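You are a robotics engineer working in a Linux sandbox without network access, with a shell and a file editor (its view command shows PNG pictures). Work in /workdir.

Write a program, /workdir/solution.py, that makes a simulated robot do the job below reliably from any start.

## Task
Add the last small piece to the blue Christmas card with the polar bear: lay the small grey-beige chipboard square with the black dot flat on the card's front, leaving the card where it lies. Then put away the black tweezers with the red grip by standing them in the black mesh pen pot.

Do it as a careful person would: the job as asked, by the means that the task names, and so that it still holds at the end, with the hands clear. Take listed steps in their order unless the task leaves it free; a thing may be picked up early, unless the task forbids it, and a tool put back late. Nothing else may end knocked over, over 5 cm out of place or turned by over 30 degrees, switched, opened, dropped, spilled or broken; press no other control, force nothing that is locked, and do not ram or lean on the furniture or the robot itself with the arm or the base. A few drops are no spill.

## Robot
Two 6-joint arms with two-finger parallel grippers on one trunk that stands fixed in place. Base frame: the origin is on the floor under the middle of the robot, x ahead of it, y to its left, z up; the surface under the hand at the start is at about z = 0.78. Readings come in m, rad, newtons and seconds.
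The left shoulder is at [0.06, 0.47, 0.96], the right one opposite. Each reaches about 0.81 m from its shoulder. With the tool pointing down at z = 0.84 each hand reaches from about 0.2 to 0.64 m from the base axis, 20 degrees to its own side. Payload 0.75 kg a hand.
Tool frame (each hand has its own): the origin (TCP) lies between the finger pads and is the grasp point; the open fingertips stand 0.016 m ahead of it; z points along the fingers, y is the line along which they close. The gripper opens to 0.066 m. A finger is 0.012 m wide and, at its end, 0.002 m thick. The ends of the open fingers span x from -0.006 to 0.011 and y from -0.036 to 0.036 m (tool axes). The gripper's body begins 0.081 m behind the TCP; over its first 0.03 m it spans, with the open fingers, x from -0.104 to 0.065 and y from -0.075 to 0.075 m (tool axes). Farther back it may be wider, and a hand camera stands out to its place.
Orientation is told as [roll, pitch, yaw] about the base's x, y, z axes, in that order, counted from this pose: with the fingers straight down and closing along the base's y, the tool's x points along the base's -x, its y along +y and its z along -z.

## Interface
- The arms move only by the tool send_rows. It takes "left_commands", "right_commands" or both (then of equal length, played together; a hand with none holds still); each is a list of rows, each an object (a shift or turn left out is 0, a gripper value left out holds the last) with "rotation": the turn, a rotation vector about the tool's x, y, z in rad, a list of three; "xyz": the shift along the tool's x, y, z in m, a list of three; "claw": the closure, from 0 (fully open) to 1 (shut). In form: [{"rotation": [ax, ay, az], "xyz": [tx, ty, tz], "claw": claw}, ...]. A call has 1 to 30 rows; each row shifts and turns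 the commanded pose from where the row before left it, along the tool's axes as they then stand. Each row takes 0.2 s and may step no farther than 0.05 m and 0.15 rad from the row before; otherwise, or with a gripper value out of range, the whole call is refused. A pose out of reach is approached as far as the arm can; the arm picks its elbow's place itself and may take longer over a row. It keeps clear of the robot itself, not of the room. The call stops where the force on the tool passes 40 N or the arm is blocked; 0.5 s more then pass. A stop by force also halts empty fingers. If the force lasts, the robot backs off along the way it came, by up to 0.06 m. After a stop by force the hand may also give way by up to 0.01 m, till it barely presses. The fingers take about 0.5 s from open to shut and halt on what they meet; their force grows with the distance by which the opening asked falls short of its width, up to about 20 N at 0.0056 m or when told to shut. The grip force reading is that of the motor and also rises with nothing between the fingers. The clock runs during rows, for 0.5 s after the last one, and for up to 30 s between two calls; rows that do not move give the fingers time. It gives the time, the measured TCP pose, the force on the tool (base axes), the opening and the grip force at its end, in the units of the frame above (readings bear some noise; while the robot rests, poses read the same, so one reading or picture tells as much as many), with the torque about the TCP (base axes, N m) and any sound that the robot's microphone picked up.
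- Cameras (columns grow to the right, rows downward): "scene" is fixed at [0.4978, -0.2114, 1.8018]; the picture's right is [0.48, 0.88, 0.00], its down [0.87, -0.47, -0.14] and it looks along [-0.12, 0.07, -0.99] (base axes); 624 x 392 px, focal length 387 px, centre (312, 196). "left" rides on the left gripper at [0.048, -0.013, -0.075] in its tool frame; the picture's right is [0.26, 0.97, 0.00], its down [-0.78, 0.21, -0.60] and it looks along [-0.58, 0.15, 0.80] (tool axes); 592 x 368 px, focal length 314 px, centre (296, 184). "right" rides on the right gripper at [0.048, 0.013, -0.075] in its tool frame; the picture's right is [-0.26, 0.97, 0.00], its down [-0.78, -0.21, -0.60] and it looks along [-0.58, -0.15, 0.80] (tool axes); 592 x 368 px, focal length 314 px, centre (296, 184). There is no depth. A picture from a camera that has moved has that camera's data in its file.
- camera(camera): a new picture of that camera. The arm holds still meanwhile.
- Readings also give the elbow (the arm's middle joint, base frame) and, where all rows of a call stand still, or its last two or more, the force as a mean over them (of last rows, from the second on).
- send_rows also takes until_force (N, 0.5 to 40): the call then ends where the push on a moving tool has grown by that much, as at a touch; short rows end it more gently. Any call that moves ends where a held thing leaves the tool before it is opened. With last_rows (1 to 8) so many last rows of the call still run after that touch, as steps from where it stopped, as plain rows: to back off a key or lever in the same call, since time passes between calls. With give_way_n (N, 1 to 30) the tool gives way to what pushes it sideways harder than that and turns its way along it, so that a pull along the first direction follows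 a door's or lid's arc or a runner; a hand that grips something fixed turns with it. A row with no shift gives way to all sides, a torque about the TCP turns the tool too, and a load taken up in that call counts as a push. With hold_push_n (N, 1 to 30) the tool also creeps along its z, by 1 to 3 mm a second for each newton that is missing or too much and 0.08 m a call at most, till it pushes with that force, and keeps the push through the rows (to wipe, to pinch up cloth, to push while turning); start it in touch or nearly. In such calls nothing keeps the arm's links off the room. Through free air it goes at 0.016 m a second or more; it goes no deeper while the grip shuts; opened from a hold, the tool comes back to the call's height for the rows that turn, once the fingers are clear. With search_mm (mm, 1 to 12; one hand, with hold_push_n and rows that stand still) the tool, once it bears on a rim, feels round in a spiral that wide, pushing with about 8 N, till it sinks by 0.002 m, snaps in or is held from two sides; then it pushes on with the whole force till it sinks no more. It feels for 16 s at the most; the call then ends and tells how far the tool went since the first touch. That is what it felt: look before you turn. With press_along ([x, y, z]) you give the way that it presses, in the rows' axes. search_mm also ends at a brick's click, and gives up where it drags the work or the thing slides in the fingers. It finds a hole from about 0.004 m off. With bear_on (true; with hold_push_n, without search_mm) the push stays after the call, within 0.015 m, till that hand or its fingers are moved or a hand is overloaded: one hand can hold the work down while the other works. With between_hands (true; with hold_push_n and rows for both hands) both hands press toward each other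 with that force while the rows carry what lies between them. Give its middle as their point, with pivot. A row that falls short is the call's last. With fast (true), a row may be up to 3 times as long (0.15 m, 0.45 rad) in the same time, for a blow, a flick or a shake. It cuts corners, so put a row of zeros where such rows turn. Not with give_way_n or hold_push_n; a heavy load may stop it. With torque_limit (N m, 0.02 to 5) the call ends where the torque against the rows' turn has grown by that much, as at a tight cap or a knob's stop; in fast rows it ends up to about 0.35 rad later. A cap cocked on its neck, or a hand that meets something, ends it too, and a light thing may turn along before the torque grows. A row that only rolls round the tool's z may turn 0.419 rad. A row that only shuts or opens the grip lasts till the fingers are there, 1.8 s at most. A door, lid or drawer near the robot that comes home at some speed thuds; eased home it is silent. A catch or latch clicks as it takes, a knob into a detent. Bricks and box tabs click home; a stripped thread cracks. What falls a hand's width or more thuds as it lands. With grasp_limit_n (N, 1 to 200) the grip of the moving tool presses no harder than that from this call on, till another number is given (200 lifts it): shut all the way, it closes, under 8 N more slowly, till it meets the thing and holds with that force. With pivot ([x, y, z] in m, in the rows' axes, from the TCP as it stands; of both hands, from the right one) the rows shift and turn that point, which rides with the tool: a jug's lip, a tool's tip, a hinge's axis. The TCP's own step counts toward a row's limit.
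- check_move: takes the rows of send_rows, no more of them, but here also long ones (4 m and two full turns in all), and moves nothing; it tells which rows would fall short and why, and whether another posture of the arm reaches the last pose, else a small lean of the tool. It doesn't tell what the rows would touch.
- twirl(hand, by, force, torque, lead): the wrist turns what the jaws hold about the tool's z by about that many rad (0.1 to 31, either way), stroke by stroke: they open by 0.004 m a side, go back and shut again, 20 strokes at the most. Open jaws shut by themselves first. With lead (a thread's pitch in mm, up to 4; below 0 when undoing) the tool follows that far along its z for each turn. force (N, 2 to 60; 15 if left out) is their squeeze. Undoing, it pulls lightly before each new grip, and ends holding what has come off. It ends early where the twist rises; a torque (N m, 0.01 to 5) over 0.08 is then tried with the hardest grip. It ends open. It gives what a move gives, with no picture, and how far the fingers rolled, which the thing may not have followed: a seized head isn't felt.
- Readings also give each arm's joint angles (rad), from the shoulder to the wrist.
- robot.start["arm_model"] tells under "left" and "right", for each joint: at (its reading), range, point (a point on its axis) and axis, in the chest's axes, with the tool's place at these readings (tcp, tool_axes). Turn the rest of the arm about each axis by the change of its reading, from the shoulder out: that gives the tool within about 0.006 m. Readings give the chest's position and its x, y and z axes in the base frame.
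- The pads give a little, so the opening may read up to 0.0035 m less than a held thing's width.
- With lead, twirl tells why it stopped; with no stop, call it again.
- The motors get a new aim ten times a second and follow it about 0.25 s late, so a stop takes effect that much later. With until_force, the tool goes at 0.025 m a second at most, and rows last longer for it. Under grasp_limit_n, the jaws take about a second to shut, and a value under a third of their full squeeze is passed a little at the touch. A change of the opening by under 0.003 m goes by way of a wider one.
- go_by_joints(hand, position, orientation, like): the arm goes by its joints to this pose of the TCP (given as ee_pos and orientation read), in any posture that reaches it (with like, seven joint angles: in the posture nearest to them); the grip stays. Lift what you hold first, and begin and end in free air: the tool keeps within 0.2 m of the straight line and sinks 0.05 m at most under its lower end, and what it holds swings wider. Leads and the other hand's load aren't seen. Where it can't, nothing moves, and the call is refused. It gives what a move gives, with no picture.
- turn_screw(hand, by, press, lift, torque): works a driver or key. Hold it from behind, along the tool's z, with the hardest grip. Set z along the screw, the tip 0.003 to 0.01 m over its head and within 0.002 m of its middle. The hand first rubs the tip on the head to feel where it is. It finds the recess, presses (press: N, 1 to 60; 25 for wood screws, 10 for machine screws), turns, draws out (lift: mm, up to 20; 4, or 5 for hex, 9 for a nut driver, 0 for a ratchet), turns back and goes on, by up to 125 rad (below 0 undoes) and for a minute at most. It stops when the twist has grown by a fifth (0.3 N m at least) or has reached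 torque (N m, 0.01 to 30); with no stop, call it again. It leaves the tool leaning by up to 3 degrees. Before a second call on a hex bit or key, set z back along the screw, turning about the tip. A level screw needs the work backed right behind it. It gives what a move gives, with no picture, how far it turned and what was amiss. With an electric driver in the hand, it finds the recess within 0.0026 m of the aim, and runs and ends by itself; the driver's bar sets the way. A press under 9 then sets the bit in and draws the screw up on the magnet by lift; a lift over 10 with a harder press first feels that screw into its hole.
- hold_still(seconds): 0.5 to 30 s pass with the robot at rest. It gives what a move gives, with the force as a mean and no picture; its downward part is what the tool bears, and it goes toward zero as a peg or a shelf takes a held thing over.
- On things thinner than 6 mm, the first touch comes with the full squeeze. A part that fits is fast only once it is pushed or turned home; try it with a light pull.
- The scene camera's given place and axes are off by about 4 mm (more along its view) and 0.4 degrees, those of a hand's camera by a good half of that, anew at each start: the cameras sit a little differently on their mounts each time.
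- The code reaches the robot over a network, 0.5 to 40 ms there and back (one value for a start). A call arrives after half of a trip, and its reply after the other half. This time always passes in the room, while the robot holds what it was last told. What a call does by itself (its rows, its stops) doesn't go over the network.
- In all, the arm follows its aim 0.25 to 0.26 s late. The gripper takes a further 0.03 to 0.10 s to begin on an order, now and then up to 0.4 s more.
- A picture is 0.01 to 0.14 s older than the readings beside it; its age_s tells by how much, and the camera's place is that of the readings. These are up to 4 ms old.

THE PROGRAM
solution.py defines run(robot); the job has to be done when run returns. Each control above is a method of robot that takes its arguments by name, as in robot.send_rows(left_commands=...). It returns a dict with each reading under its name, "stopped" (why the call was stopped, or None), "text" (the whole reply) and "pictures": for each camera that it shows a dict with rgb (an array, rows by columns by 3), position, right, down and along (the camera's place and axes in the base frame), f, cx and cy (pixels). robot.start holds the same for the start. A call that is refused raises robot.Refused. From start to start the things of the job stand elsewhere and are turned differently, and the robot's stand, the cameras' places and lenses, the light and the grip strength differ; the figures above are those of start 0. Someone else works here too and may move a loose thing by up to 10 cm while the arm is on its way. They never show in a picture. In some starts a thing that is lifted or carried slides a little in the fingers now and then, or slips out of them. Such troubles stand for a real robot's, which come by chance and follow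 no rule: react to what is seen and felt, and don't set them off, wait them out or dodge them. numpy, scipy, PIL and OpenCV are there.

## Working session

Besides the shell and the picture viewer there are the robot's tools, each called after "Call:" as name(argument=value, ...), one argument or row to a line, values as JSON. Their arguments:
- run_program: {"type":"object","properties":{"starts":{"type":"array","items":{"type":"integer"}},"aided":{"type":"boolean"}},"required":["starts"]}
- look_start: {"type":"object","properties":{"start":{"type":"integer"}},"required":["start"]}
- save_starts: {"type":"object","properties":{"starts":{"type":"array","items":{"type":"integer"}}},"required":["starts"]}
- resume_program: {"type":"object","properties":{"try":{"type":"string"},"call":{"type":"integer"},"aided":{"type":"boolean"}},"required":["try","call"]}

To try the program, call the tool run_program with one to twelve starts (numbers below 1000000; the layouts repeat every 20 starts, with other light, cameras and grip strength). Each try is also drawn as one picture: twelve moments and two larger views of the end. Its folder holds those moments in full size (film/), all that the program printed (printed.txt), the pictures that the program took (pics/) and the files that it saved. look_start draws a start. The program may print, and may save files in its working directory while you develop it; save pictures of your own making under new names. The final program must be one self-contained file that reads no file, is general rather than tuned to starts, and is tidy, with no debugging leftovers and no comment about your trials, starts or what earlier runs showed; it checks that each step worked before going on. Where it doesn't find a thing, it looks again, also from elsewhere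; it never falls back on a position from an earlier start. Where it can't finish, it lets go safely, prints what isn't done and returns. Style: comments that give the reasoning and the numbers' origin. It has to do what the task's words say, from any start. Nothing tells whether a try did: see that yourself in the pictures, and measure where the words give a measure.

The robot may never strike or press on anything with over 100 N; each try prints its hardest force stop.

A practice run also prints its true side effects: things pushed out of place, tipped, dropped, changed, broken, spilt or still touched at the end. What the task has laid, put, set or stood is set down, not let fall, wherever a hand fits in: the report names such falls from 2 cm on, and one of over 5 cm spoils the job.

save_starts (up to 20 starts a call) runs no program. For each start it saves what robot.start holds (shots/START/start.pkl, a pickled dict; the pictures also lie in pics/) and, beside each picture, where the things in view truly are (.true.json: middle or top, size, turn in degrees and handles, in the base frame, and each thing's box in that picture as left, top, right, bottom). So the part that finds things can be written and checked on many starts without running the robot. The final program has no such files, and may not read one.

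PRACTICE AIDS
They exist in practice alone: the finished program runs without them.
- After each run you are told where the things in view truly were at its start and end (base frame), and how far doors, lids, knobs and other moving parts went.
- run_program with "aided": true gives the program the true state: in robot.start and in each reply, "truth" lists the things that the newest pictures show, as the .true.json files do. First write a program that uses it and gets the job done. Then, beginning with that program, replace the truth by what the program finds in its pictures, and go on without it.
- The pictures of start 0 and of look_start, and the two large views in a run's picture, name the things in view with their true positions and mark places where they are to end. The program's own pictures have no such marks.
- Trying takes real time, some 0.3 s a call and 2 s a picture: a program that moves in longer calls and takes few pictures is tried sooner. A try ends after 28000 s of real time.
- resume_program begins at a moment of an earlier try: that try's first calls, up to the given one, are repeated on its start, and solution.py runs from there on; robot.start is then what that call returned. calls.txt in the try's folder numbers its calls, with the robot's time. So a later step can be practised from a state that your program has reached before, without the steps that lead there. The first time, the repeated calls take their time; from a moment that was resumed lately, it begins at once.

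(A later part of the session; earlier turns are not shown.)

```bash
cd /workdir && wc -l src/*.py && cat src/a_head.py src/b_see.py
```

```text
  119 src/a_head.py
  382 src/b_see.py
  316 src/c_arm.py
  444 src/d_job.py
   67 src/z_dev.py
   33 src/z_exp.py
   16 src/z_probe.py
 1377 total
"""Lay the chipboard square on the Christmas card, then stand the tweezers in the pen pot.

The fixed camera tells roughly where things are. The arm's readings are degrees off, so
before a grasp the hand finds its true tilt and height from two pictures of the table's
texture, and from then on it steers by its own camera. Each thing is looked at again just
before it is touched, and each step is checked and, if need be, done again.

Lengths are in metres and angles in radians, in the base frame unless told otherwise.
"""
import copy
from collections import namedtuple
from contextlib import suppress
from itertools import product

import cv2
import numpy as np
from scipy.ndimage import gaussian_filter, gaussian_filter1d
from scipy.optimize import least_squares
from scipy.spatial.transform import Rotation

DEG = np.pi / 180
UP = np.array([0.0, 0.0, 1.0])

# The room. The table's height is given; the cutting mat on it is 6 mm thick.
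TABLE_Z = 0.780
MAT_Z = 0.786
SAFE_Z = 0.93       # with the TCP this high, the fingers pass 3 cm over the pot, the tallest thing
# Middle and half size of the part of the table that the arms can get to.
WORK_MIDDLE = (0.54, -0.05)
WORK_HALF = (0.32, 0.58)

# The things' shapes, measured in rectified close-up pictures.
SQUARE_HALF = np.array([0.0165, 0.018])
SQUARE_TOP = 0.001
DOT_PLACE = np.array([0.0, 0.0045, 0.0])    # from the square's middle
DOT_RADIUS = 0.009
CARD_HALF = np.array([0.0695, 0.0535])      # the card's x runs from its fold to the greeting
CARD_TOP = 0.005                            # its raised middle panel
STAMP_X = -0.0125                           # the dark blue frame round the bear
STAMP_HALF = np.array([0.0235, 0.0195])
# The ribbon bow reaches to (-3, -9) mm on the card; here the square lies flat beside it.
LAY_PLACE = np.array([-0.014, 0.011, 0.0])
# On the tweezers, with x along them, from the surface under the spot to grip. That spot is
# on the red pad at their middle, where they are too broad to roll over between the fingers.
PAD = np.array([0.007, 0.0, 0.010])
PAD_AREA = np.pi * 0.0145 * 0.007
ENDS = np.array([[-0.057, 0.0, 0.005], [0.063, 0.0, 0.005]])
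POT_RADIUS = 0.039                          # middle of the rim's wire
POT_HEIGHT = 0.098
POT_FLOOR = 0.003

# The hand, in tool axes, with y counted outward from a finger's inner face: the two corners
# of a fingertip and the edges that run back from them, triangulated with the hand's camera.
TIP_NEAR = np.array([0.0092, 0.0, 0.016])
TIP_FAR = np.array([-0.0012, 0.0, 0.016])
EDGE_NEAR = np.array([0.178, 0.507, -1.0])
EDGE_FAR = np.array([-0.359, 0.098, -1.0])
FULL_OPENING = 0.066

# A thing's middle at the height of the surface that it lies on, and its turn about z.
Thing = namedtuple("Thing", "place yaw")


class Setback(Exception):
    """A step did not go as it should; the message tells what was seen or felt."""


# ---------------------------------------------------------------- geometry

def rotation(vector):
    return Rotation.from_rotvec(vector).as_matrix()


def rotation_vector(matrix):
    return Rotation.from_matrix(matrix).as_rotvec()


def heading(angle):
    """Level unit vectors at these angles from the x axis."""
    return np.stack([np.cos(angle), np.sin(angle), np.zeros_like(angle)], -1)


def direction(vector):
    return np.arctan2(vector[1], vector[0])


def circle(count):
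    return heading(np.linspace(0, 2 * np.pi, count, endpoint=False))


def wrapped(angle, period=2 * np.pi):
    return (angle + period / 2) % period - period / 2


def level_distance(a, b):
    return np.linalg.norm((np.asarray(a) - b)[..., :2], axis=-1)


def on_thing(thing, points):
    """Points given in a thing's own axes, in the base frame."""
    return thing.place + np.asarray(points) @ rotation(UP * thing.yaw).T


def rectangle(half, count):
    """Points along a rectangle's sides, clear of its corners, and their outward normals."""
    normals = np.repeat(circle(4), count, axis=0)
    along = np.tile(np.linspace(-0.8, 0.8, count), 4)[:, None] * np.cross(UP, normals)
    return (normals + along) * [*half, 0], normals


def hand_axes(yaw, pitch=0.0, roll=0.0):
    """Tool axes with the fingers down, then swung toward yaw by pitch and to its left by roll."""
    return Rotation.from_euler("ZXY", [yaw, roll, -pitch]).as_matrix() @ np.diag([-1.0, 1.0, -1.0])


def hand_yaw(axes):
    return np.arctan2(-axes[0, 1], axes[1, 1])


# ---------------------------------------------------------------- pictures

LIGHT, RED, YELLOW = range(3)


def tones_of(rgb):
    """Log brightness, red over green and green over blue: light and colour cast only shift them."""
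    red, green, blue = np.moveaxis(np.log(np.asarray(rgb, np.float32) + 4), -1, 0)
    return np.dstack([(red + green + blue) / 3, red - green, green - blue])


def sample(image, pixels):
    """The image's values at these (column, row) places; NaN outside it."""
    places = np.clip(pixels, -9, 9999).astype(np.float32).reshape(-1, pixels.shape[-2], 2)
    values = cv2.remap(image, places, None, cv2.INTER_LINEAR, borderValue=(np.nan,) * 3)
    return values.reshape(pixels.shape[:-1] + image.shape[2:])


def capped(values, cap):
    """Evidence from -1 to 1; what is hidden counts neither for nor against."""
    return np.nan_to_num(np.clip(values / cap, -1, 1))


class View:
    """A picture with its camera. Tones are told relative to the table's wood; hidden is NaN.

    On that scale the mat is about (0.1, -0.10, -0.23), the card (0.1, -0.28, -0.23), the red
    pad (-1.0, 0.85, -0.17), and black things are below -0.8 in light.
    """

    def __init__(self, picture, wood=0.0):
        self.tones = tones_of(picture["rgb"]) - np.float32(wood)
        self.position = np.array(picture["position"], float)
        axes = np.column_stack([picture["right"], picture["down"], picture["along"]])
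        self.axes = Rotation.from_matrix(axes).as_matrix()
        self.focal = picture["f"]
        self.centre = np.array([picture["cx"], picture["cy"]]) - 0.5

    def project(self, points):
        local = (points - self.position) @ self.axes
        return self.centre + self.focal * local[..., :2] / np.maximum(local[..., 2:], 1e-4)

    def rays(self, pixels):
        return (pixels - self.centre) / self.focal @ self.axes[:, :2].T + self.axes[:, 2]

    def on_level(self, pixels, z):
        rays = self.rays(pixels)
        return self.position + rays * (z - self.position[2]) / rays[..., 2:]

    def at(self, points):
        return sample(self.tones, self.project(points))

    def plan(self, z, step, middle=WORK_MIDDLE, half=WORK_HALF):
        """A level grid of points and their tones: the picture as if seen from straight above."""
        xs, ys = (m + np.arange(-h, h, step) for m, h in zip(middle, np.broadcast_to(half, 2)))
        points = np.stack(np.meshgrid(xs, ys, z, indexing="ij"), -1)[:, :, 0]
        return points, self.at(points)

    def hide(self, points):
        """Blank out what lies behind the solid with these corners, with 2 pixels to spare."""
        hull = cv2.convexHull(np.int32(np.round(self.project(points))))
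        hidden = cv2.fillConvexPoly(np.zeros(self.tones.shape[:2], np.uint8), hull, 1)
        self.tones[cv2.dilate(hidden, np.ones((5, 5))) > 0] = np.nan

    def moved(self, pivot, turn, shift):
        other = copy.copy(self)
        other.axes = turn @ self.axes
        other.position = pivot + turn @ (self.position - pivot) + shift
        return other


def wood_tone(picture):
    """The table's tone in this camera: the yellower of the bright pixels on the work area."""
    tones = View(picture).plan(TABLE_Z, 0.005)[1].reshape(-1, 3)
    tones = tones[tones[:, LIGHT] > np.nanpercentile(tones[:, LIGHT], 90) - 0.6]
    return np.median(tones[tones[:, YELLOW] > np.percentile(tones[:, YELLOW], 92) - 0.1], axis=0)


def is_wood(tones):
    return (np.abs(tones) < [0.8, 0.1, 0.11]).all(-1)


def is_mat(tones):
    return (np.abs(tones - [0, -0.10, -0.23]) < [0.7, 0.08, 0.1]).all(-1)


def surface_under(view, place, radius):
    """The height of the table or of the mat, whichever shows more of round this place."""
    tones = view.plan(TABLE_Z, 0.003, place, radius)[1]
    return MAT_Z if is_mat(tones).sum() > 2 * is_wood(tones).sum() else TABLE_Z


def set_on_surface(view, point, top, radius):
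    """The foot of a thing whose top, this high above its surface, shows where the point does."""
    z = surface_under(view, point, radius)
    return view.on_level(view.project(point), z + top) - UP * top


def ring_steps(image, inner, outer, count):
    """Round each cell of a plan, by direction: how the value rises from one radius to the other."""
    def shifted(offset):
        matrix = np.float32([[1, 0, -offset[1]], [0, 1, -offset[0]]])
        return cv2.warpAffine(image, matrix, image.shape[::-1], borderValue=np.nan)
    return np.array([shifted(way * outer) - shifted(way * inner) for way in circle(count)])


def peak(score):
    return np.unravel_index(np.argmax(score), score.shape)


def fit_outline(image, outline, guess, spread):
    """Fit outline(parameters) = (pixels, pixels just outside them) to edges where the image rises.

    Gives the parameters and the share of the outline that lies within a pixel of such an edge.
    """
    found = guess = np.array(guess, float)
    for reach in (8, 4, 3):
        pixels, outside = outline(found)
        normals = (outside - pixels) / np.linalg.norm(outside - pixels, axis=1, keepdims=True)
        steps = np.arange(-reach - 2, reach + 2.05, 0.1)
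        profiles = sample(image, pixels[:, None] + normals[:, None] * steps[:, None])
        slopes = gaussian_filter1d(profiles, 8, axis=1, order=1, truncate=2.5)[:, 20:-20]
        slopes = np.nan_to_num(slopes)
        seen = slopes.max(1) > 0
        edges = pixels + normals * steps[20 + slopes.argmax(1), None]

        def misses(parameters):
            return ((outline(parameters)[0] - edges) * normals).sum(1)[seen]

        found = least_squares(lambda x: np.r_[misses(x), 0.5 * (x - guess) / spread], found,
                              loss="soft_l1", f_scale=0.5, x_scale=spread).x
    return found, np.sum(np.abs(misses(found)) < 1) / len(pixels)


# ---------------------------------------------------------------- finding the things

def find_square(view, before=None):
    """A black disc with light all round it, on a board that differs in hue from what it lies on."""
    step = 0.0015
    points, tones = view.plan(TABLE_Z + SQUARE_TOP, step)
    # The dot is glossy: under a highlight it is hardly darker than the board, but still bluer.
    rises = ring_steps(tones @ np.float32([1, 2, 2]), 0.0055 / step, 0.0125 / step, 12)
    score = np.sort(np.nan_to_num(rises), axis=0)[2]
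    for _ in range(6):
        if score.max() < 0.55:
            break
        near = level_distance(points, points[peak(score)]) < 0.02
        dot = points[near & (score > 0.6 * score.max())].mean(0)
        score[near] = 0
        square = board_round(view, set_on_surface(view, dot, SQUARE_TOP, 0.05))
        if square:
            return square
    return None


def board_round(view, dot):
    """The square whose dot is here, or None if no such board shows round it."""
    top = UP * SQUARE_TOP
    ring = view.at(dot + top + circle(24) * 0.012)
    if np.isnan(ring).mean() > 0.5:
        return None
    board = np.nanmedian(ring, axis=0)
    if not (abs(board[RED] + 0.02) < 0.1 and -0.25 < board[YELLOW] < -0.04):
        return None
    hues = cv2.GaussianBlur(view.tones - board, (3, 3), 0)[..., [RED, YELLOW]]
    unlike = np.minimum(np.linalg.norm(hues, axis=-1), 0.15)
    sides, normals = rectangle(SQUARE_HALF, 10)

    def outline(x, margin=0.0):
        thing = Thing(dot + top + [x[0], x[1], 0], x[2])
        return [view.project(on_thing(thing, (sides - DOT_PLACE) * x[3] + normals * out))
                for out in (-margin, 0.002)]

    def contrast(yaw):
        inside, outside = outline([0, 0, yaw, 1], 0.002)
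        return capped(sample(unlike, outside) - sample(unlike, inside), 0.1).mean()

    yaw = max(np.arange(0, 360, 4) * DEG, key=contrast)
    x, _ = fit_outline(unlike, outline, [0, 0, yaw, 1], np.array([0.001, 0.001, 0.05, 0.03]))
    if contrast(yaw) < 0.15:
        return None
    return Thing(on_thing(Thing(dot + [x[0], x[1], 0], x[2]), -DOT_PLACE * x[3]), x[2])


def find_card(view, before=None):
    """A blue rectangle of the card's size; the frame round the bear tells its top from its foot.

    A quarter of it has to show, which rules out the other blue things on the table. Near where
    it was seen before, and turned much as it was, less will do. Such a view may hide whole sides,
    so the card stays where it was unless 2 cm of an edge speak for a shift (of up to 3 cm).
    """
    step = 0.002
    middle, half, yaws, least = WORK_MIDDLE, WORK_HALF, np.arange(0, 360, 4) * DEG, 0.25
    if before:
        middle, half, yaws, least = before.place, 0.2, before.yaw + np.arange(-21, 22, 3) * DEG, 0.08
    points, tones = view.plan(TABLE_Z + CARD_TOP, step, middle, half)
    bright = tones[..., LIGHT] > -0.7
    blue = bright & (tones[..., RED] < -0.18)
    evidence = np.float32(blue - 1.0 * is_wood(tones) - 0.2 * is_mat(tones))
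    deep = np.float32(capped(np.minimum(tones[..., RED] + 0.3, 0), -0.4) * blue)
    cells = np.mgrid[-45:46, -45:46].transpose(1, 2, 0) * step
    doubt = 0.02 * np.minimum(level_distance(points, before.place), 0.03) / step ** 2 if before else 0
    best, card = -np.inf, None
    for yaw in yaws:
        local = cells @ rotation(UP * yaw)[:2, :2]
        edge = (np.abs(local) - CARD_HALF).max(-1)
        frame = np.abs((np.abs(local - [STAMP_X, 0]) - STAMP_HALF).max(-1))
        score = cv2.filter2D(evidence, -1, np.float32(edge < 0), borderType=cv2.BORDER_CONSTANT)
        score += cv2.filter2D(deep, -1, np.float32(3 * (frame < 0.003) - (frame < 0.009))) - doubt
        if score.max() > best:
            best, card = score.max(), Thing(points[peak(score)], yaw)
    if best * step ** 2 < least * 4 * CARD_HALF.prod():
        return None
    return Thing(set_on_surface(view, card.place, CARD_TOP, 0.1), card.yaw)


def find_pot(view, middle=WORK_MIDDLE, half=WORK_HALF, least=0.45):
    """A thin dark ring at the rim's height straight above a dark disc on the table."""
    step = 0.002
    points, low = view.plan(TABLE_Z + POT_FLOOR, step, middle, half)
    high = view.plan(TABLE_Z + POT_HEIGHT - 0.001, step, middle, half)[1]
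    rim = ring_steps(high[..., LIGHT], POT_RADIUS / step, POT_RADIUS / step + 3, 36)
    foot = ring_steps(low[..., LIGHT], POT_RADIUS / step - 4, POT_RADIUS / step + 3, 36)
    score = (2 * capped(rim, 0.9).mean(0) + capped(foot, 0.4).mean(0)) / 3
    if score.max() < least:
        return None
    return Thing(points[peak(score)] - UP * POT_FLOOR, 0.0)


def find_rim(view, pot):
    """The pot within 3 cm of this one, by its rim alone, which is near the hand's camera.

    That makes the hand's tilt matter little, and the rim's size in the picture tells its height.
    The fingers and the tweezers hide up to two thirds of it.
    """
    step = 0.001
    best, found = 0.25, None
    for rise in np.arange(-0.014, 0.015, 0.002):
        points, tones = view.plan(TABLE_Z + POT_HEIGHT + rise, step, pot.place, 0.075)
        rim = ring_steps(tones[..., LIGHT], POT_RADIUS / step, POT_RADIUS / step + 2.5, 48)
        score = capped(rim, 0.9).mean(0) - (level_distance(points, pot.place) > 0.03)
        if score.max() > best:
            best, found = score.max(), Thing(points[peak(score)] - UP * POT_HEIGHT, 0.0)
    return found


def is_pad(tones):
    return (tones[..., RED] > 0.3) & (tones[..., YELLOW] < 0.02) & (tones[..., LIGHT] > -2.0)


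def find_tweezers(view, before=None):
    """Lying tweezers: a red patch in the middle of a thin dark line.

    The place is that of the spot to grip. The yaw is toward the points, or the same way as before.
    """
    step = 0.001
    points, tones = view.plan(MAT_Z + PAD[2], step)
    red = is_pad(tones)
    # Lying on edge they show just a sliver of the pad on either side; these count as one patch.
    count, labels = cv2.connectedComponents(cv2.dilate(np.uint8(red), np.ones((11, 11))))
    yaws = np.arange(0, 360, 2) * DEG
    grid = (heading(yaws)[:, None, None] * np.linspace(0.02, 0.05, 11)[:, None, None]
            + heading(yaws + np.pi / 2)[:, None, None] * np.arange(-16, 17)[:, None] * step)
    best, found = 0.35, None
    for label in range(1, count):
        patch = points[red & (labels == label)]
        if not 0.05 < len(patch) * step ** 2 / PAD_AREA < 2.5:
            continue
        pad = set_on_surface(view, patch.mean(0), PAD[2], 0.04)
        # By direction from the pad and offset to the side: is it darker there than 10 mm either way?
        light = np.exp(view.at(pad + UP * PAD[2] / 2 + grid)[..., LIGHT])
        ridge = np.fmin(light[..., :-20], light[..., 20:]) - light[..., 10:-10]
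        dark, seen = capped(ridge, 0.35).sum(1), np.isfinite(ridge).sum(1)
        dark_line, seen_line = (half + np.roll(half, len(yaws) // 2, axis=0)[:, ::-1] for half in (dark, seen))
        score = gaussian_filter(dark_line / np.maximum(seen_line, 10), 1.5, mode=["wrap", "nearest"])
        if before and level_distance(pad, before.place) < 0.02:
            score += 0.25   # the fingers, as dark as the tweezers, may be right beside them by now
        if score.max() > best:
            best, turn = score.max(), peak(score)[0]
            ways = [turn, turn - len(yaws) // 2]
            # Less black shows toward the points than toward the handle.
            way = min(ways, key=lambda i: abs(wrapped(yaws[i] - before.yaw)) if before
                      else np.sum(light[i, :, 8:-8] < 0.4))
            found = Thing(pad - PAD[0] * heading(yaws[way]), yaws[way])
        DBG.append((pad.round(3), round(len(patch) * step ** 2 / PAD_AREA, 2), round(float(score.max()), 2)))
    return found
DBG = []


def shows_in_pot(view, pot):
    """Whether the tweezers' pad shows halfway down inside the pot: 10 square mm of it at least."""
    points, tones = view.plan(pot.place[2] + POT_HEIGHT / 2, 0.001, pot.place, POT_RADIUS)
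    return is_pad(tones)[level_distance(points, pot.place) < 0.03].sum() >= 10


# ---------------------------------------------------------------- the hand's true pose

def texture(view, place, step):
    """A plan of the fine grain of the surface round this place, and where it is bare."""
    points, tones = view.plan(place[2], step, place, 0.13)
    smooth = cv2.GaussianBlur(tones, (7, 7), 0)
    bare = is_wood(smooth)
    if place[2] > (TABLE_Z + MAT_Z) / 2:
        # White things on the mat are yellower than it by 0.06 or more.
        bare = is_mat(smooth)
        bare &= smooth[..., YELLOW] < np.percentile(smooth[bare, YELLOW], 15) + 0.05
    bare = cv2.erode(np.float32(bare), np.ones((7, 7)))
    light = np.nan_to_num(tones[..., LIGHT])
    shade = cv2.GaussianBlur(light * bare, (0, 0), 3) / (cv2.GaussianBlur(bare, (0, 0), 3) + 1e-6)
    return points, (cv2.GaussianBlur(light, (0, 0), 0.8) - shade) * bare, bare


def match_texture(first, second, place, reach):
    """Pixels in two views that show the same patch, each pair with a weight by direction.

    Wood grain fixes a patch across the grain far better than along it, hence the weights.
    """
    step, half = 0.0005, 16
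    points, grain_a, bare_a = texture(first, place, step)
    _, grain_b, bare_b = texture(second, place, step)
    usable = cv2.blur(bare_a * bare_b, (2 * half + 1,) * 2) > 0.7
    wide = half + reach
    pairs = []
    for i in range(wide, len(points) - wide, 12):
        for j in range(wide, len(points) - wide, 12):
            if not usable[i, j]:
                continue
            score = cv2.matchTemplate(grain_b[i - wide:i + wide + 1, j - wide:j + wide + 1],
                                      grain_a[i - half:i + half + 1, j - half:j + half + 1],
                                      cv2.TM_CCOEFF_NORMED)
            u, v = peak(score)
            if score[u, v] < 0.5 or min(u, v) == 0 or max(u, v) == 2 * reach:
                continue
            # A paraboloid through the peak and its neighbours gives the fraction of a cell.
            s = score[u - 1:u + 2, v - 1:v + 2].astype(float)
            mixed = (s[0, 2] + s[2, 0] - s[0, 0] - s[2, 2]) / 4
            bend = [[2 * s[1, 1] - s[0, 1] - s[2, 1], mixed], [mixed, 2 * s[1, 1] - s[1, 0] - s[1, 2]]]
            sharpness, ways = np.linalg.eigh(bend)
            if sharpness[0] < 1e-4:
                continue
            fraction = np.linalg.solve(bend, [s[2, 1] - s[0, 1], s[1, 2] - s[1, 0]]) / 2
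            if np.abs(fraction).max() < 1.5:
                shift = np.r_[(fraction + [u, v] - reach) * step, 0]
                pairs.append((first.project(points[i, j]), second.project(points[i, j] + shift),
                              (ways * np.sqrt(sharpness / sharpness[1])).T))
    if len(pairs) < 25:
        raise Setback("too little of the table's texture shows to level the hand")
    return map(np.array, zip(*pairs))


def level_error(views, pivots, places):
    """The turn and rise of the hand that make two views agree, which show one thing at these places."""
    # Unknowns and their likely sizes: the turn (the 2 to 6 degrees given), the rise, and the
    # far smaller turn and shift by which the error changes from one view to the other.
    spread = np.r_[[4 * DEG] * 3, 0.005, [0.25 * DEG] * 3, [0.0006] * 3]

    def corrected(x):
        return (views[0].moved(pivots[0], rotation(x[:3] + x[4:7]), UP * x[3] + x[7:]),
                views[1].moved(pivots[1], rotation(x[:3]), UP * x[3]))

    def misses(x, z, pixels_a, pixels_b, weights):
        a, b = corrected(x)
        return np.einsum("nij,nj->ni", weights, (a.on_level(pixels_a, z) - b.on_level(pixels_b, z))[:, :2])

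    def fitted(x, matches, trust):
        return least_squares(lambda x: np.r_[(misses(x, *matches) * trust).ravel(), x / spread], x,
                             x_scale=spread).x

    # The thing gives a first fit, close enough not to mistake a line of the mat's grid for the next.
    pixels = [view.project(place[None]) for view, place in zip(views, places)]
    x = fitted(np.zeros(10), (places[1][2], *pixels, np.eye(2)[None]), 1 / 0.0007)
    place = np.r_[places[1][:2], surface_under(views[0], places[0], 0.12)]
    for reach, tolerances in ((7, (2e-3, 1e-3, 4e-4)), (5, (4e-4, 2e-4)), (4, (2e-4, 1e-4))):
        matches = place[2], *match_texture(*corrected(x), place, reach)
        # Narrowing the tolerance sheds false matches and things that stand above the surface.
        for tolerance in tolerances:
            squares = (misses(x, *matches) ** 2).sum(1, keepdims=True)
            x = fitted(x, matches, tolerance / (tolerance ** 2 + squares))
    if np.mean(squares < 0.0003 ** 2) < 0.4:
        raise Setback("two pictures of the table do not agree")
    return rotation(x[:3]), x[3]
```

```bash
cd /workdir && cat src/c_arm.py
```

```text
# ---------------------------------------------------------------- the arm

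JOINTS = [0, 1, 3, 4, 5, 6]     # the readings have a seventh entry that does not move
SHOULDER, ELBOW, WRIST = 1, 2, 4
STRETCHED = 0.95                # the elbow's angle under which friction can stop a move, see in_turns


class Kinematics:
    """One arm: a waist, a shoulder and an elbow, then a wrist whose three axes meet in a point."""

    def __init__(self, start, side):
        model = start["arm_model"][side]
        chest, chest_axes = np.array(start["chest position"]), np.array(start["chest axes"])
        self.points = np.array(model["point"])[JOINTS] @ chest_axes + chest
        self.axes = np.array(model["axis"])[JOINTS] @ chest_axes
        self.tcp = model["tcp"] @ chest_axes + chest
        self.tool = Rotation.from_matrix((model["tool_axes"] @ chest_axes).T).as_matrix()
        # From here on the model is told for all joints at zero.
        self.tcp, self.tool, self.points, self.axes = self.chain(-np.array(model["at"])[JOINTS])
        self.limits = np.array(model["range"])[JOINTS] + [0.03, -0.03]
        # A nearly straight elbow makes friction read as a large force, a nearly straight wrist
        # spins its two rolls, and a fully bent one brings the gripper up to the forearm.
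        self.limits[ELBOW, 0] = 0.52
        self.limits[WRIST] = 0.25, 2.03

    def chain(self, joints):
        """The TCP, the tool's axes, and a point on each joint's axis with that axis."""
        turn, shift, points, axes = np.eye(3), np.zeros(3), [], []
        for point, axis, step in zip(self.points, self.axes, rotation(self.axes * joints[:, None])):
            points.append(turn @ point + shift)
            axes.append(turn @ axis)
            turn, shift = turn @ step, shift + turn @ (point - step @ point)
        return turn @ self.tcp + shift, turn @ self.tool, np.array(points), np.array(axes)

    def forward(self, joints):
        return self.chain(joints)[:2]

    def inverse(self, position, axes):
        """The joints for a pose, elbow up and wrist bent down; stretched if it is too far."""
        shoulder, elbow, wrist = self.points[[1, 2, 4]]
        aim = position + axes @ self.tool.T @ (wrist - self.tcp) - shoulder
        upper, fore = (complex(link[0], link[2]) for link in (elbow - shoulder, wrist - elbow))
        span = complex(np.hypot(*aim[:2]), aim[2])
        cosine = (abs(span) ** 2 - abs(upper) ** 2 - abs(fore) ** 2) / (2 * abs(upper * fore))
        bend = np.angle(fore / upper) + np.arccos(np.clip(cosine, -1, 1))
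        dip = np.angle((upper + fore * np.exp(-1j * bend)) / span)
        return self.with_wrist([np.arctan2(aim[1], aim[0]) * np.sign(self.axes[0, 2]), dip, bend], axes)

    def with_wrist(self, joints, axes):
        """The first three of these joints, and the wrist's three that give the tool these axes."""
        joints = np.r_[joints[:3], 0, 0, 0]
        basis = np.column_stack([self.axes[3], self.axes[4], np.cross(self.axes[3], self.axes[4])])
        rest = self.tool @ self.forward(joints)[1].T @ axes @ self.tool.T
        joints[3:] = Rotation.from_matrix(basis.T @ rest @ basis).as_euler("XYX")
        joints[5] *= np.sign(self.axes[3] @ self.axes[5])
        return joints

    def allows(self, joints):
        return bool(np.all((joints > self.limits[:, 0]) & (joints < self.limits[:, 1])))

    def in_turns(self, path):
        """The path, with shoulder and elbow taking turns where the arm is stretched.

        When they turn against each other their friction reads as up to 24 N over the sine of the
        arm's bend, which nears the 40 N of a force stop from an elbow angle of 0.95 down. The joint
        that raises the hand goes first. A repeated row is a pause that lets the two slacken.
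        """
        stretched = np.flatnonzero(path[:, ELBOW] < STRETCHED)
        if len(stretched) == 0:
            return path
        first, last = max(stretched[0] - 1, 0), stretched[-1] + 1
        part = path[first:last + 1]
        done = np.r_[0, np.cumsum(np.linalg.norm(np.diff(part, axis=0), axis=1) + 1e-9)]
        change = part[-1] - part[0]
        legs = part[0] + change * done[:, None] / done[-1]
        axes = [self.forward(joints)[1] for joints in part]
        if change[SHOULDER] * change[ELBOW] < 0:
            lowering = np.arange(6) == (SHOULDER if change[SHOULDER] > 0 else ELBOW)
            legs = np.vstack([np.where(lowering, part[0], legs), np.where(lowering, legs, legs[-1])])
            axes += axes[-1:] * len(part)
        legs = np.array(list(map(self.with_wrist, legs, axes)))
        legs[:, WRIST] = np.clip(legs[:, WRIST], *self.limits[WRIST])
        return np.vstack([path[:first + 1], legs, path[last + 1:]])

    def lag(self, joints):
        """How far each joint's command is from the joint: by sag, and either way by friction.

        The figures are fitted to the readings; both grow with the lever that the weight has.
        """
        tcp, _, points, axes = self.chain(joints)
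        outward = np.cross(axes[1], UP)
        arm, forearm = (points[4] - points[1]) @ outward - 0.45, (tcp - points[2]) @ outward - 0.3
        sag = [0, -0.017 - 0.05 * arm, -0.006 - 0.056 * forearm, -0.001, -0.001, 0]
        friction = [0.0026, 0.02 + 0.03 * arm, 0.008, 0.0036, 0.005, 0.0033]
        return np.array(sag), np.array(friction)


def on_finger(points, side, opening):
    """Points of a finger in tool axes; side is the sign of that finger's y."""
    return (np.asarray(points) + [0, opening / 2, 0]) * [1, side, 1]


def camera_mount(view, opening):
    """Where the hand's camera truly sits, from the fingertips' outline in a view in tool axes."""
    corners = np.array([TIP_NEAR + 0.018 * EDGE_NEAR, TIP_NEAR, TIP_FAR, TIP_FAR + 0.015 * EDGE_FAR])
    shares = np.linspace(0.15, 0.85, 10)[:, None]
    edge = np.vstack([a + (b - a) * shares for a, b in zip(corners, corners[1:])])
    points = np.vstack([on_finger(edge, side, opening) for side in (-1, 1)])
    along = np.gradient(view.project(points).reshape(2, 3, -1, 2), axis=2)
    normals = (along[..., ::-1] * [1, -1] * np.reshape([1, -1], (2, 1, 1, 1))).reshape(-1, 2)
    normals /= np.linalg.norm(normals, axis=1, keepdims=True)

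    def outline(shift):
        pixels = view.project(points - shift)
        return pixels, pixels + normals

    light = np.exp(view.tones[..., LIGHT])
    shifts = np.mgrid[-8:9, -8:9, -8:9].reshape(3, -1).T * 0.001
    pixels = outline(shifts[:, None])[0]
    score = capped(np.log(sample(light, pixels + 3 * normals) / sample(light, pixels - 3 * normals)), 0.7)
    shift, share = fit_outline(light, outline, shifts[score.sum(1).argmax()], np.full(3, 0.003))
    return view.position + shift, share


class Arm:
    """One arm with its camera. Poses in and out are true ones, as far as they are known."""

    def __init__(self, robot, side):
        self.robot, self.side, self.reply = robot, side, robot.start
        self.model = Kinematics(robot.start, side)
        self.shoulder = self.model.points[1]
        self.twist, self.rise = np.eye(3), 0.0      # from the read pose to the true one
        # At rest the shoulder and the elbow hang this much under their command.
        self.command = self.joints + [0, -0.009, -0.006, 0, 0, 0]
        self.adrift = False                         # whether a stop has left the command unknown
        self.learnt_lag = np.zeros((2, 6))          # beyond the model's, turning back and forth
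        picture = robot.start["pictures"][side]
        self.wood = wood_tone(picture)
        position, axes = self.read_pose
        self.given_mount = View(picture, self.wood).moved(position, axes.T, -position)
        self.mount, self.mount_quality = camera_mount(self.given_mount, self.opening)

    @property
    def read_pose(self):
        turn = Rotation.from_euler("xyz", self.reply[self.side + "_orientation"]).as_matrix()
        return np.array(self.reply[self.side + "_ee_pos"]), turn @ hand_axes(0.0)

    @property
    def pose(self):
        position, axes = self.read_pose
        return position + UP * self.rise, self.twist @ axes

    @property
    def joints(self):
        return self.model.inverse(*self.read_pose)

    @property
    def wrist(self):
        return self.model.chain(self.joints)[2][WRIST] + UP * self.rise

    @property
    def opening(self):
        return self.reply[self.side + "_width"]

    def joints_for(self, position, axes):
        return self.model.inverse(position - UP * self.rise, self.twist.T @ axes)

    def reaches(self, position, axes):
        return self.model.allows(self.joints_for(position, axes))

    def bearing(self, place):
        return direction(place - self.shoulder)

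    # ---- moving

    def send(self, commands, claw=None, **options):
        """Play joint commands as rows, one each."""
        for first in range(0, len(commands), 30):
            rows = []
            for command in commands[first:first + 30]:
                (p0, r0), (p1, r1) = self.model.forward(self.command), self.model.forward(command)
                rows.append({"xyz": (r0.T @ (p1 - p0)).tolist(),
                             "rotation": rotation_vector(r0.T @ r1).tolist(),
                             **({} if claw is None else {"claw": claw})})
                self.command = command
            self.reply = self.robot.send_rows(**{self.side + "_commands": rows}, **options)
            if self.reply["stopped"] or (claw is None and "out of reach" in self.reply["text"]):
                self.command, self.adrift = self.joints, True
                raise Setback(self.reply["stopped"] or f"the {self.side} arm fell short")

    def path(self, position, axes, speed, via=None, eased=True):
        """Joints along the straight line to a pose, one set a row; an arc if that is out of reach.

        With via, the hand first takes on its new axes on the way to that point.
        """
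        lead = [self.joints] if via is None else self.path(via, axes, speed, eased=False)
        start, goal = lead[-1], self.joints_for(position, axes)
        if not self.model.allows(goal):
            raise Setback(f"the {self.side} hand cannot reach {np.round(position, 3)}")
        begin, end = self.model.forward(start)[0], self.model.forward(goal)[0]
        # A row takes 0.2 s; the joints may turn 3 rad for each metre of that speed.
        length = max(np.linalg.norm(end - begin), np.linalg.norm(goal - start) / 3)
        count = int(length / (0.2 * speed)) + 1
        # The last row's way is spread over three, so that the arm does not swing on.
        shares = (np.r_[1:count, [count - 0.45, count - 0.15] * eased, count] / count)[:, None]
        arc = start + (goal - start) * shares
        line = np.array([self.model.inverse(point, self.model.forward(joints)[1])
                         for point, joints in zip(begin + (end - begin) * shares, arc)])
        path = np.vstack([start, line if self.model.allows(line) else arc])
        return np.vstack([lead, self.model.in_turns(path)[1:]])

    def follow(self, path):
        """Lead each joint by its lag, the way that it turns. Gives the ways that they last turned."""
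        ways, commands = np.zeros(6), [self.command]
        anchor = path[0]
        for before, joints in zip(path, path[1:]):
            if not (joints - before)[[SHOULDER, ELBOW]].any():
                ways[[SHOULDER, ELBOW]] = 0
            # Less than a step of the encoders (1.5 mrad) is not worth crossing the friction for.
            turning = np.abs(joints - anchor) > 0.001
            ways = np.where(turning, np.sign(joints - anchor), ways)
            anchor = np.where(turning, joints, anchor)
            sag, friction = self.model.lag(joints)
            learnt = self.learnt_lag.mean(0) + ways * np.diff(self.learnt_lag, axis=0)[0] / 2
            command = joints + sag + ways * friction + learnt
            (p0, r0), (p1, r1) = self.model.forward(commands[-1]), self.model.forward(command)
            size = max(np.linalg.norm(p1 - p0) / 0.047, np.linalg.norm(rotation_vector(r0.T @ r1)) / 0.14)
            commands += list(np.linspace(commands[-1], command, int(size) + 2)[1:])
        self.send(commands[1:])
        return ways

    def move(self, position, axes, speed=0.18, within=0.004, via=None):
        """Go through free air to a pose, and correct until the readings are this close to it."""
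        for _ in range(4):
            path, via = self.path(position, axes, speed, via), None
            ways = self.follow(path)
            short = path[-1] - self.joints
            if self.adrift:
                # The arm sags after a stop; where the next move ends tells what the command is.
                self.command, self.adrift = self.command - short, False
            else:
                self.learnt_lag += 0.6 * np.clip(short, -0.008, 0.008) * [ways < 0, ways > 0]
                self.learnt_lag = np.clip(self.learnt_lag, -0.025, 0.025)
            if np.linalg.norm(self.pose[0] - position) < within:
                return
        if np.linalg.norm(self.pose[0] - position) > within + 0.006:
            raise Setback(f"the {self.side} hand is held up on its way")

    def shift(self, offset, **options):
        position, axes = self.pose
        self.move(position + offset, axes, **options)

    def touch_down(self, position, axes, press):
        """Lower onto a surface expected at this pose, until the hand stays `press` above its aim.

        The force readings are mostly friction, but the soft arm is a spring of under 1 N a mm.
        Gives how far above the expected height the hand has stopped.
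        """
        for depth in np.arange(press + 0.001, press + 0.012, 0.002):
            self.follow(self.path(position - UP * depth, axes, 0.02))
            above = self.pose[0][2] - position[2]
            if above + depth > press:
                # Left like this, the joints would creep on and pin the fingers to the table.
                neutral = self.joints + self.model.lag(self.joints)[0] + self.learnt_lag.mean(0)
                self.send(np.linspace(self.command, neutral, 4)[1:3])
                return self.pose[0][2] - position[2]
        raise Setback("no surface was felt where it was seen")

    def set_opening(self, opening, **options):
        self.send([self.command] * 2, float(np.clip(1 - opening / FULL_OPENING, 0, 1)), **options)

    def grip(self, force):
        """Shut the fingers with this force, wait until they stand, and give their opening."""
        for _ in range(5):
            before = self.opening
            self.set_opening(0.0, grasp_limit_n=force)
            if abs(before - self.opening) < 0.0004:
                break
        return self.opening

    # ---- looking

    def look(self):
        """A view from the hand with the fingers blanked out; view.hand is the hand's pose then."""
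        view = View(self.robot.camera(camera=self.side)["pictures"][self.side], self.wood)
        axes = view.axes @ self.given_mount.axes.T
        position = view.position - axes @ self.given_mount.position
        if self.mount_quality < 0.95 and self.opening > 0.06:
            again = camera_mount(view.moved(position, axes.T, -position), self.opening)
            if again[1] > self.mount_quality:
                self.mount, self.mount_quality = again
        view.position = position + axes @ self.mount
        blade = [TIP_NEAR, TIP_FAR, TIP_NEAR + 0.065 * EDGE_NEAR, TIP_FAR + 0.085 * EDGE_FAR,
                 [-0.02, 0.07, -0.05]]
        root = [[0.016, 0.024, -0.029], [0.016, 0.09, -0.029], [-0.02, 0.07, -0.05]]
        for part, side in product((blade, root), (-1, 1)):
            view.hide(position + on_finger(part, side, self.opening) @ axes.T)
        view = view.moved(position, self.twist, UP * self.rise)
        view.hand = position + UP * self.rise, self.twist @ axes
        return view

    def level(self, first, second, places):
        """Correct the hand's pose from two views and a thing's place in each; gives the second anew."""
        position, axes = second.hand
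        turn, rise = level_error((first, second), (first.hand[0], position), places)
        if np.linalg.norm(rotation_vector(turn @ self.twist)) > 12 * DEG or abs(self.rise + rise) > 0.02:
            raise Setback("the pictures give no likely tilt and height of the hand")
        self.twist, self.rise = turn @ self.twist, self.rise + rise
        view = second.moved(position, turn, UP * rise)
        view.hand = position + UP * rise, turn @ axes
        return view

    def forget_level(self):
        """The correction holds only near the posture in which it was found."""
        self.twist, self.rise = np.eye(3), 0.0
```

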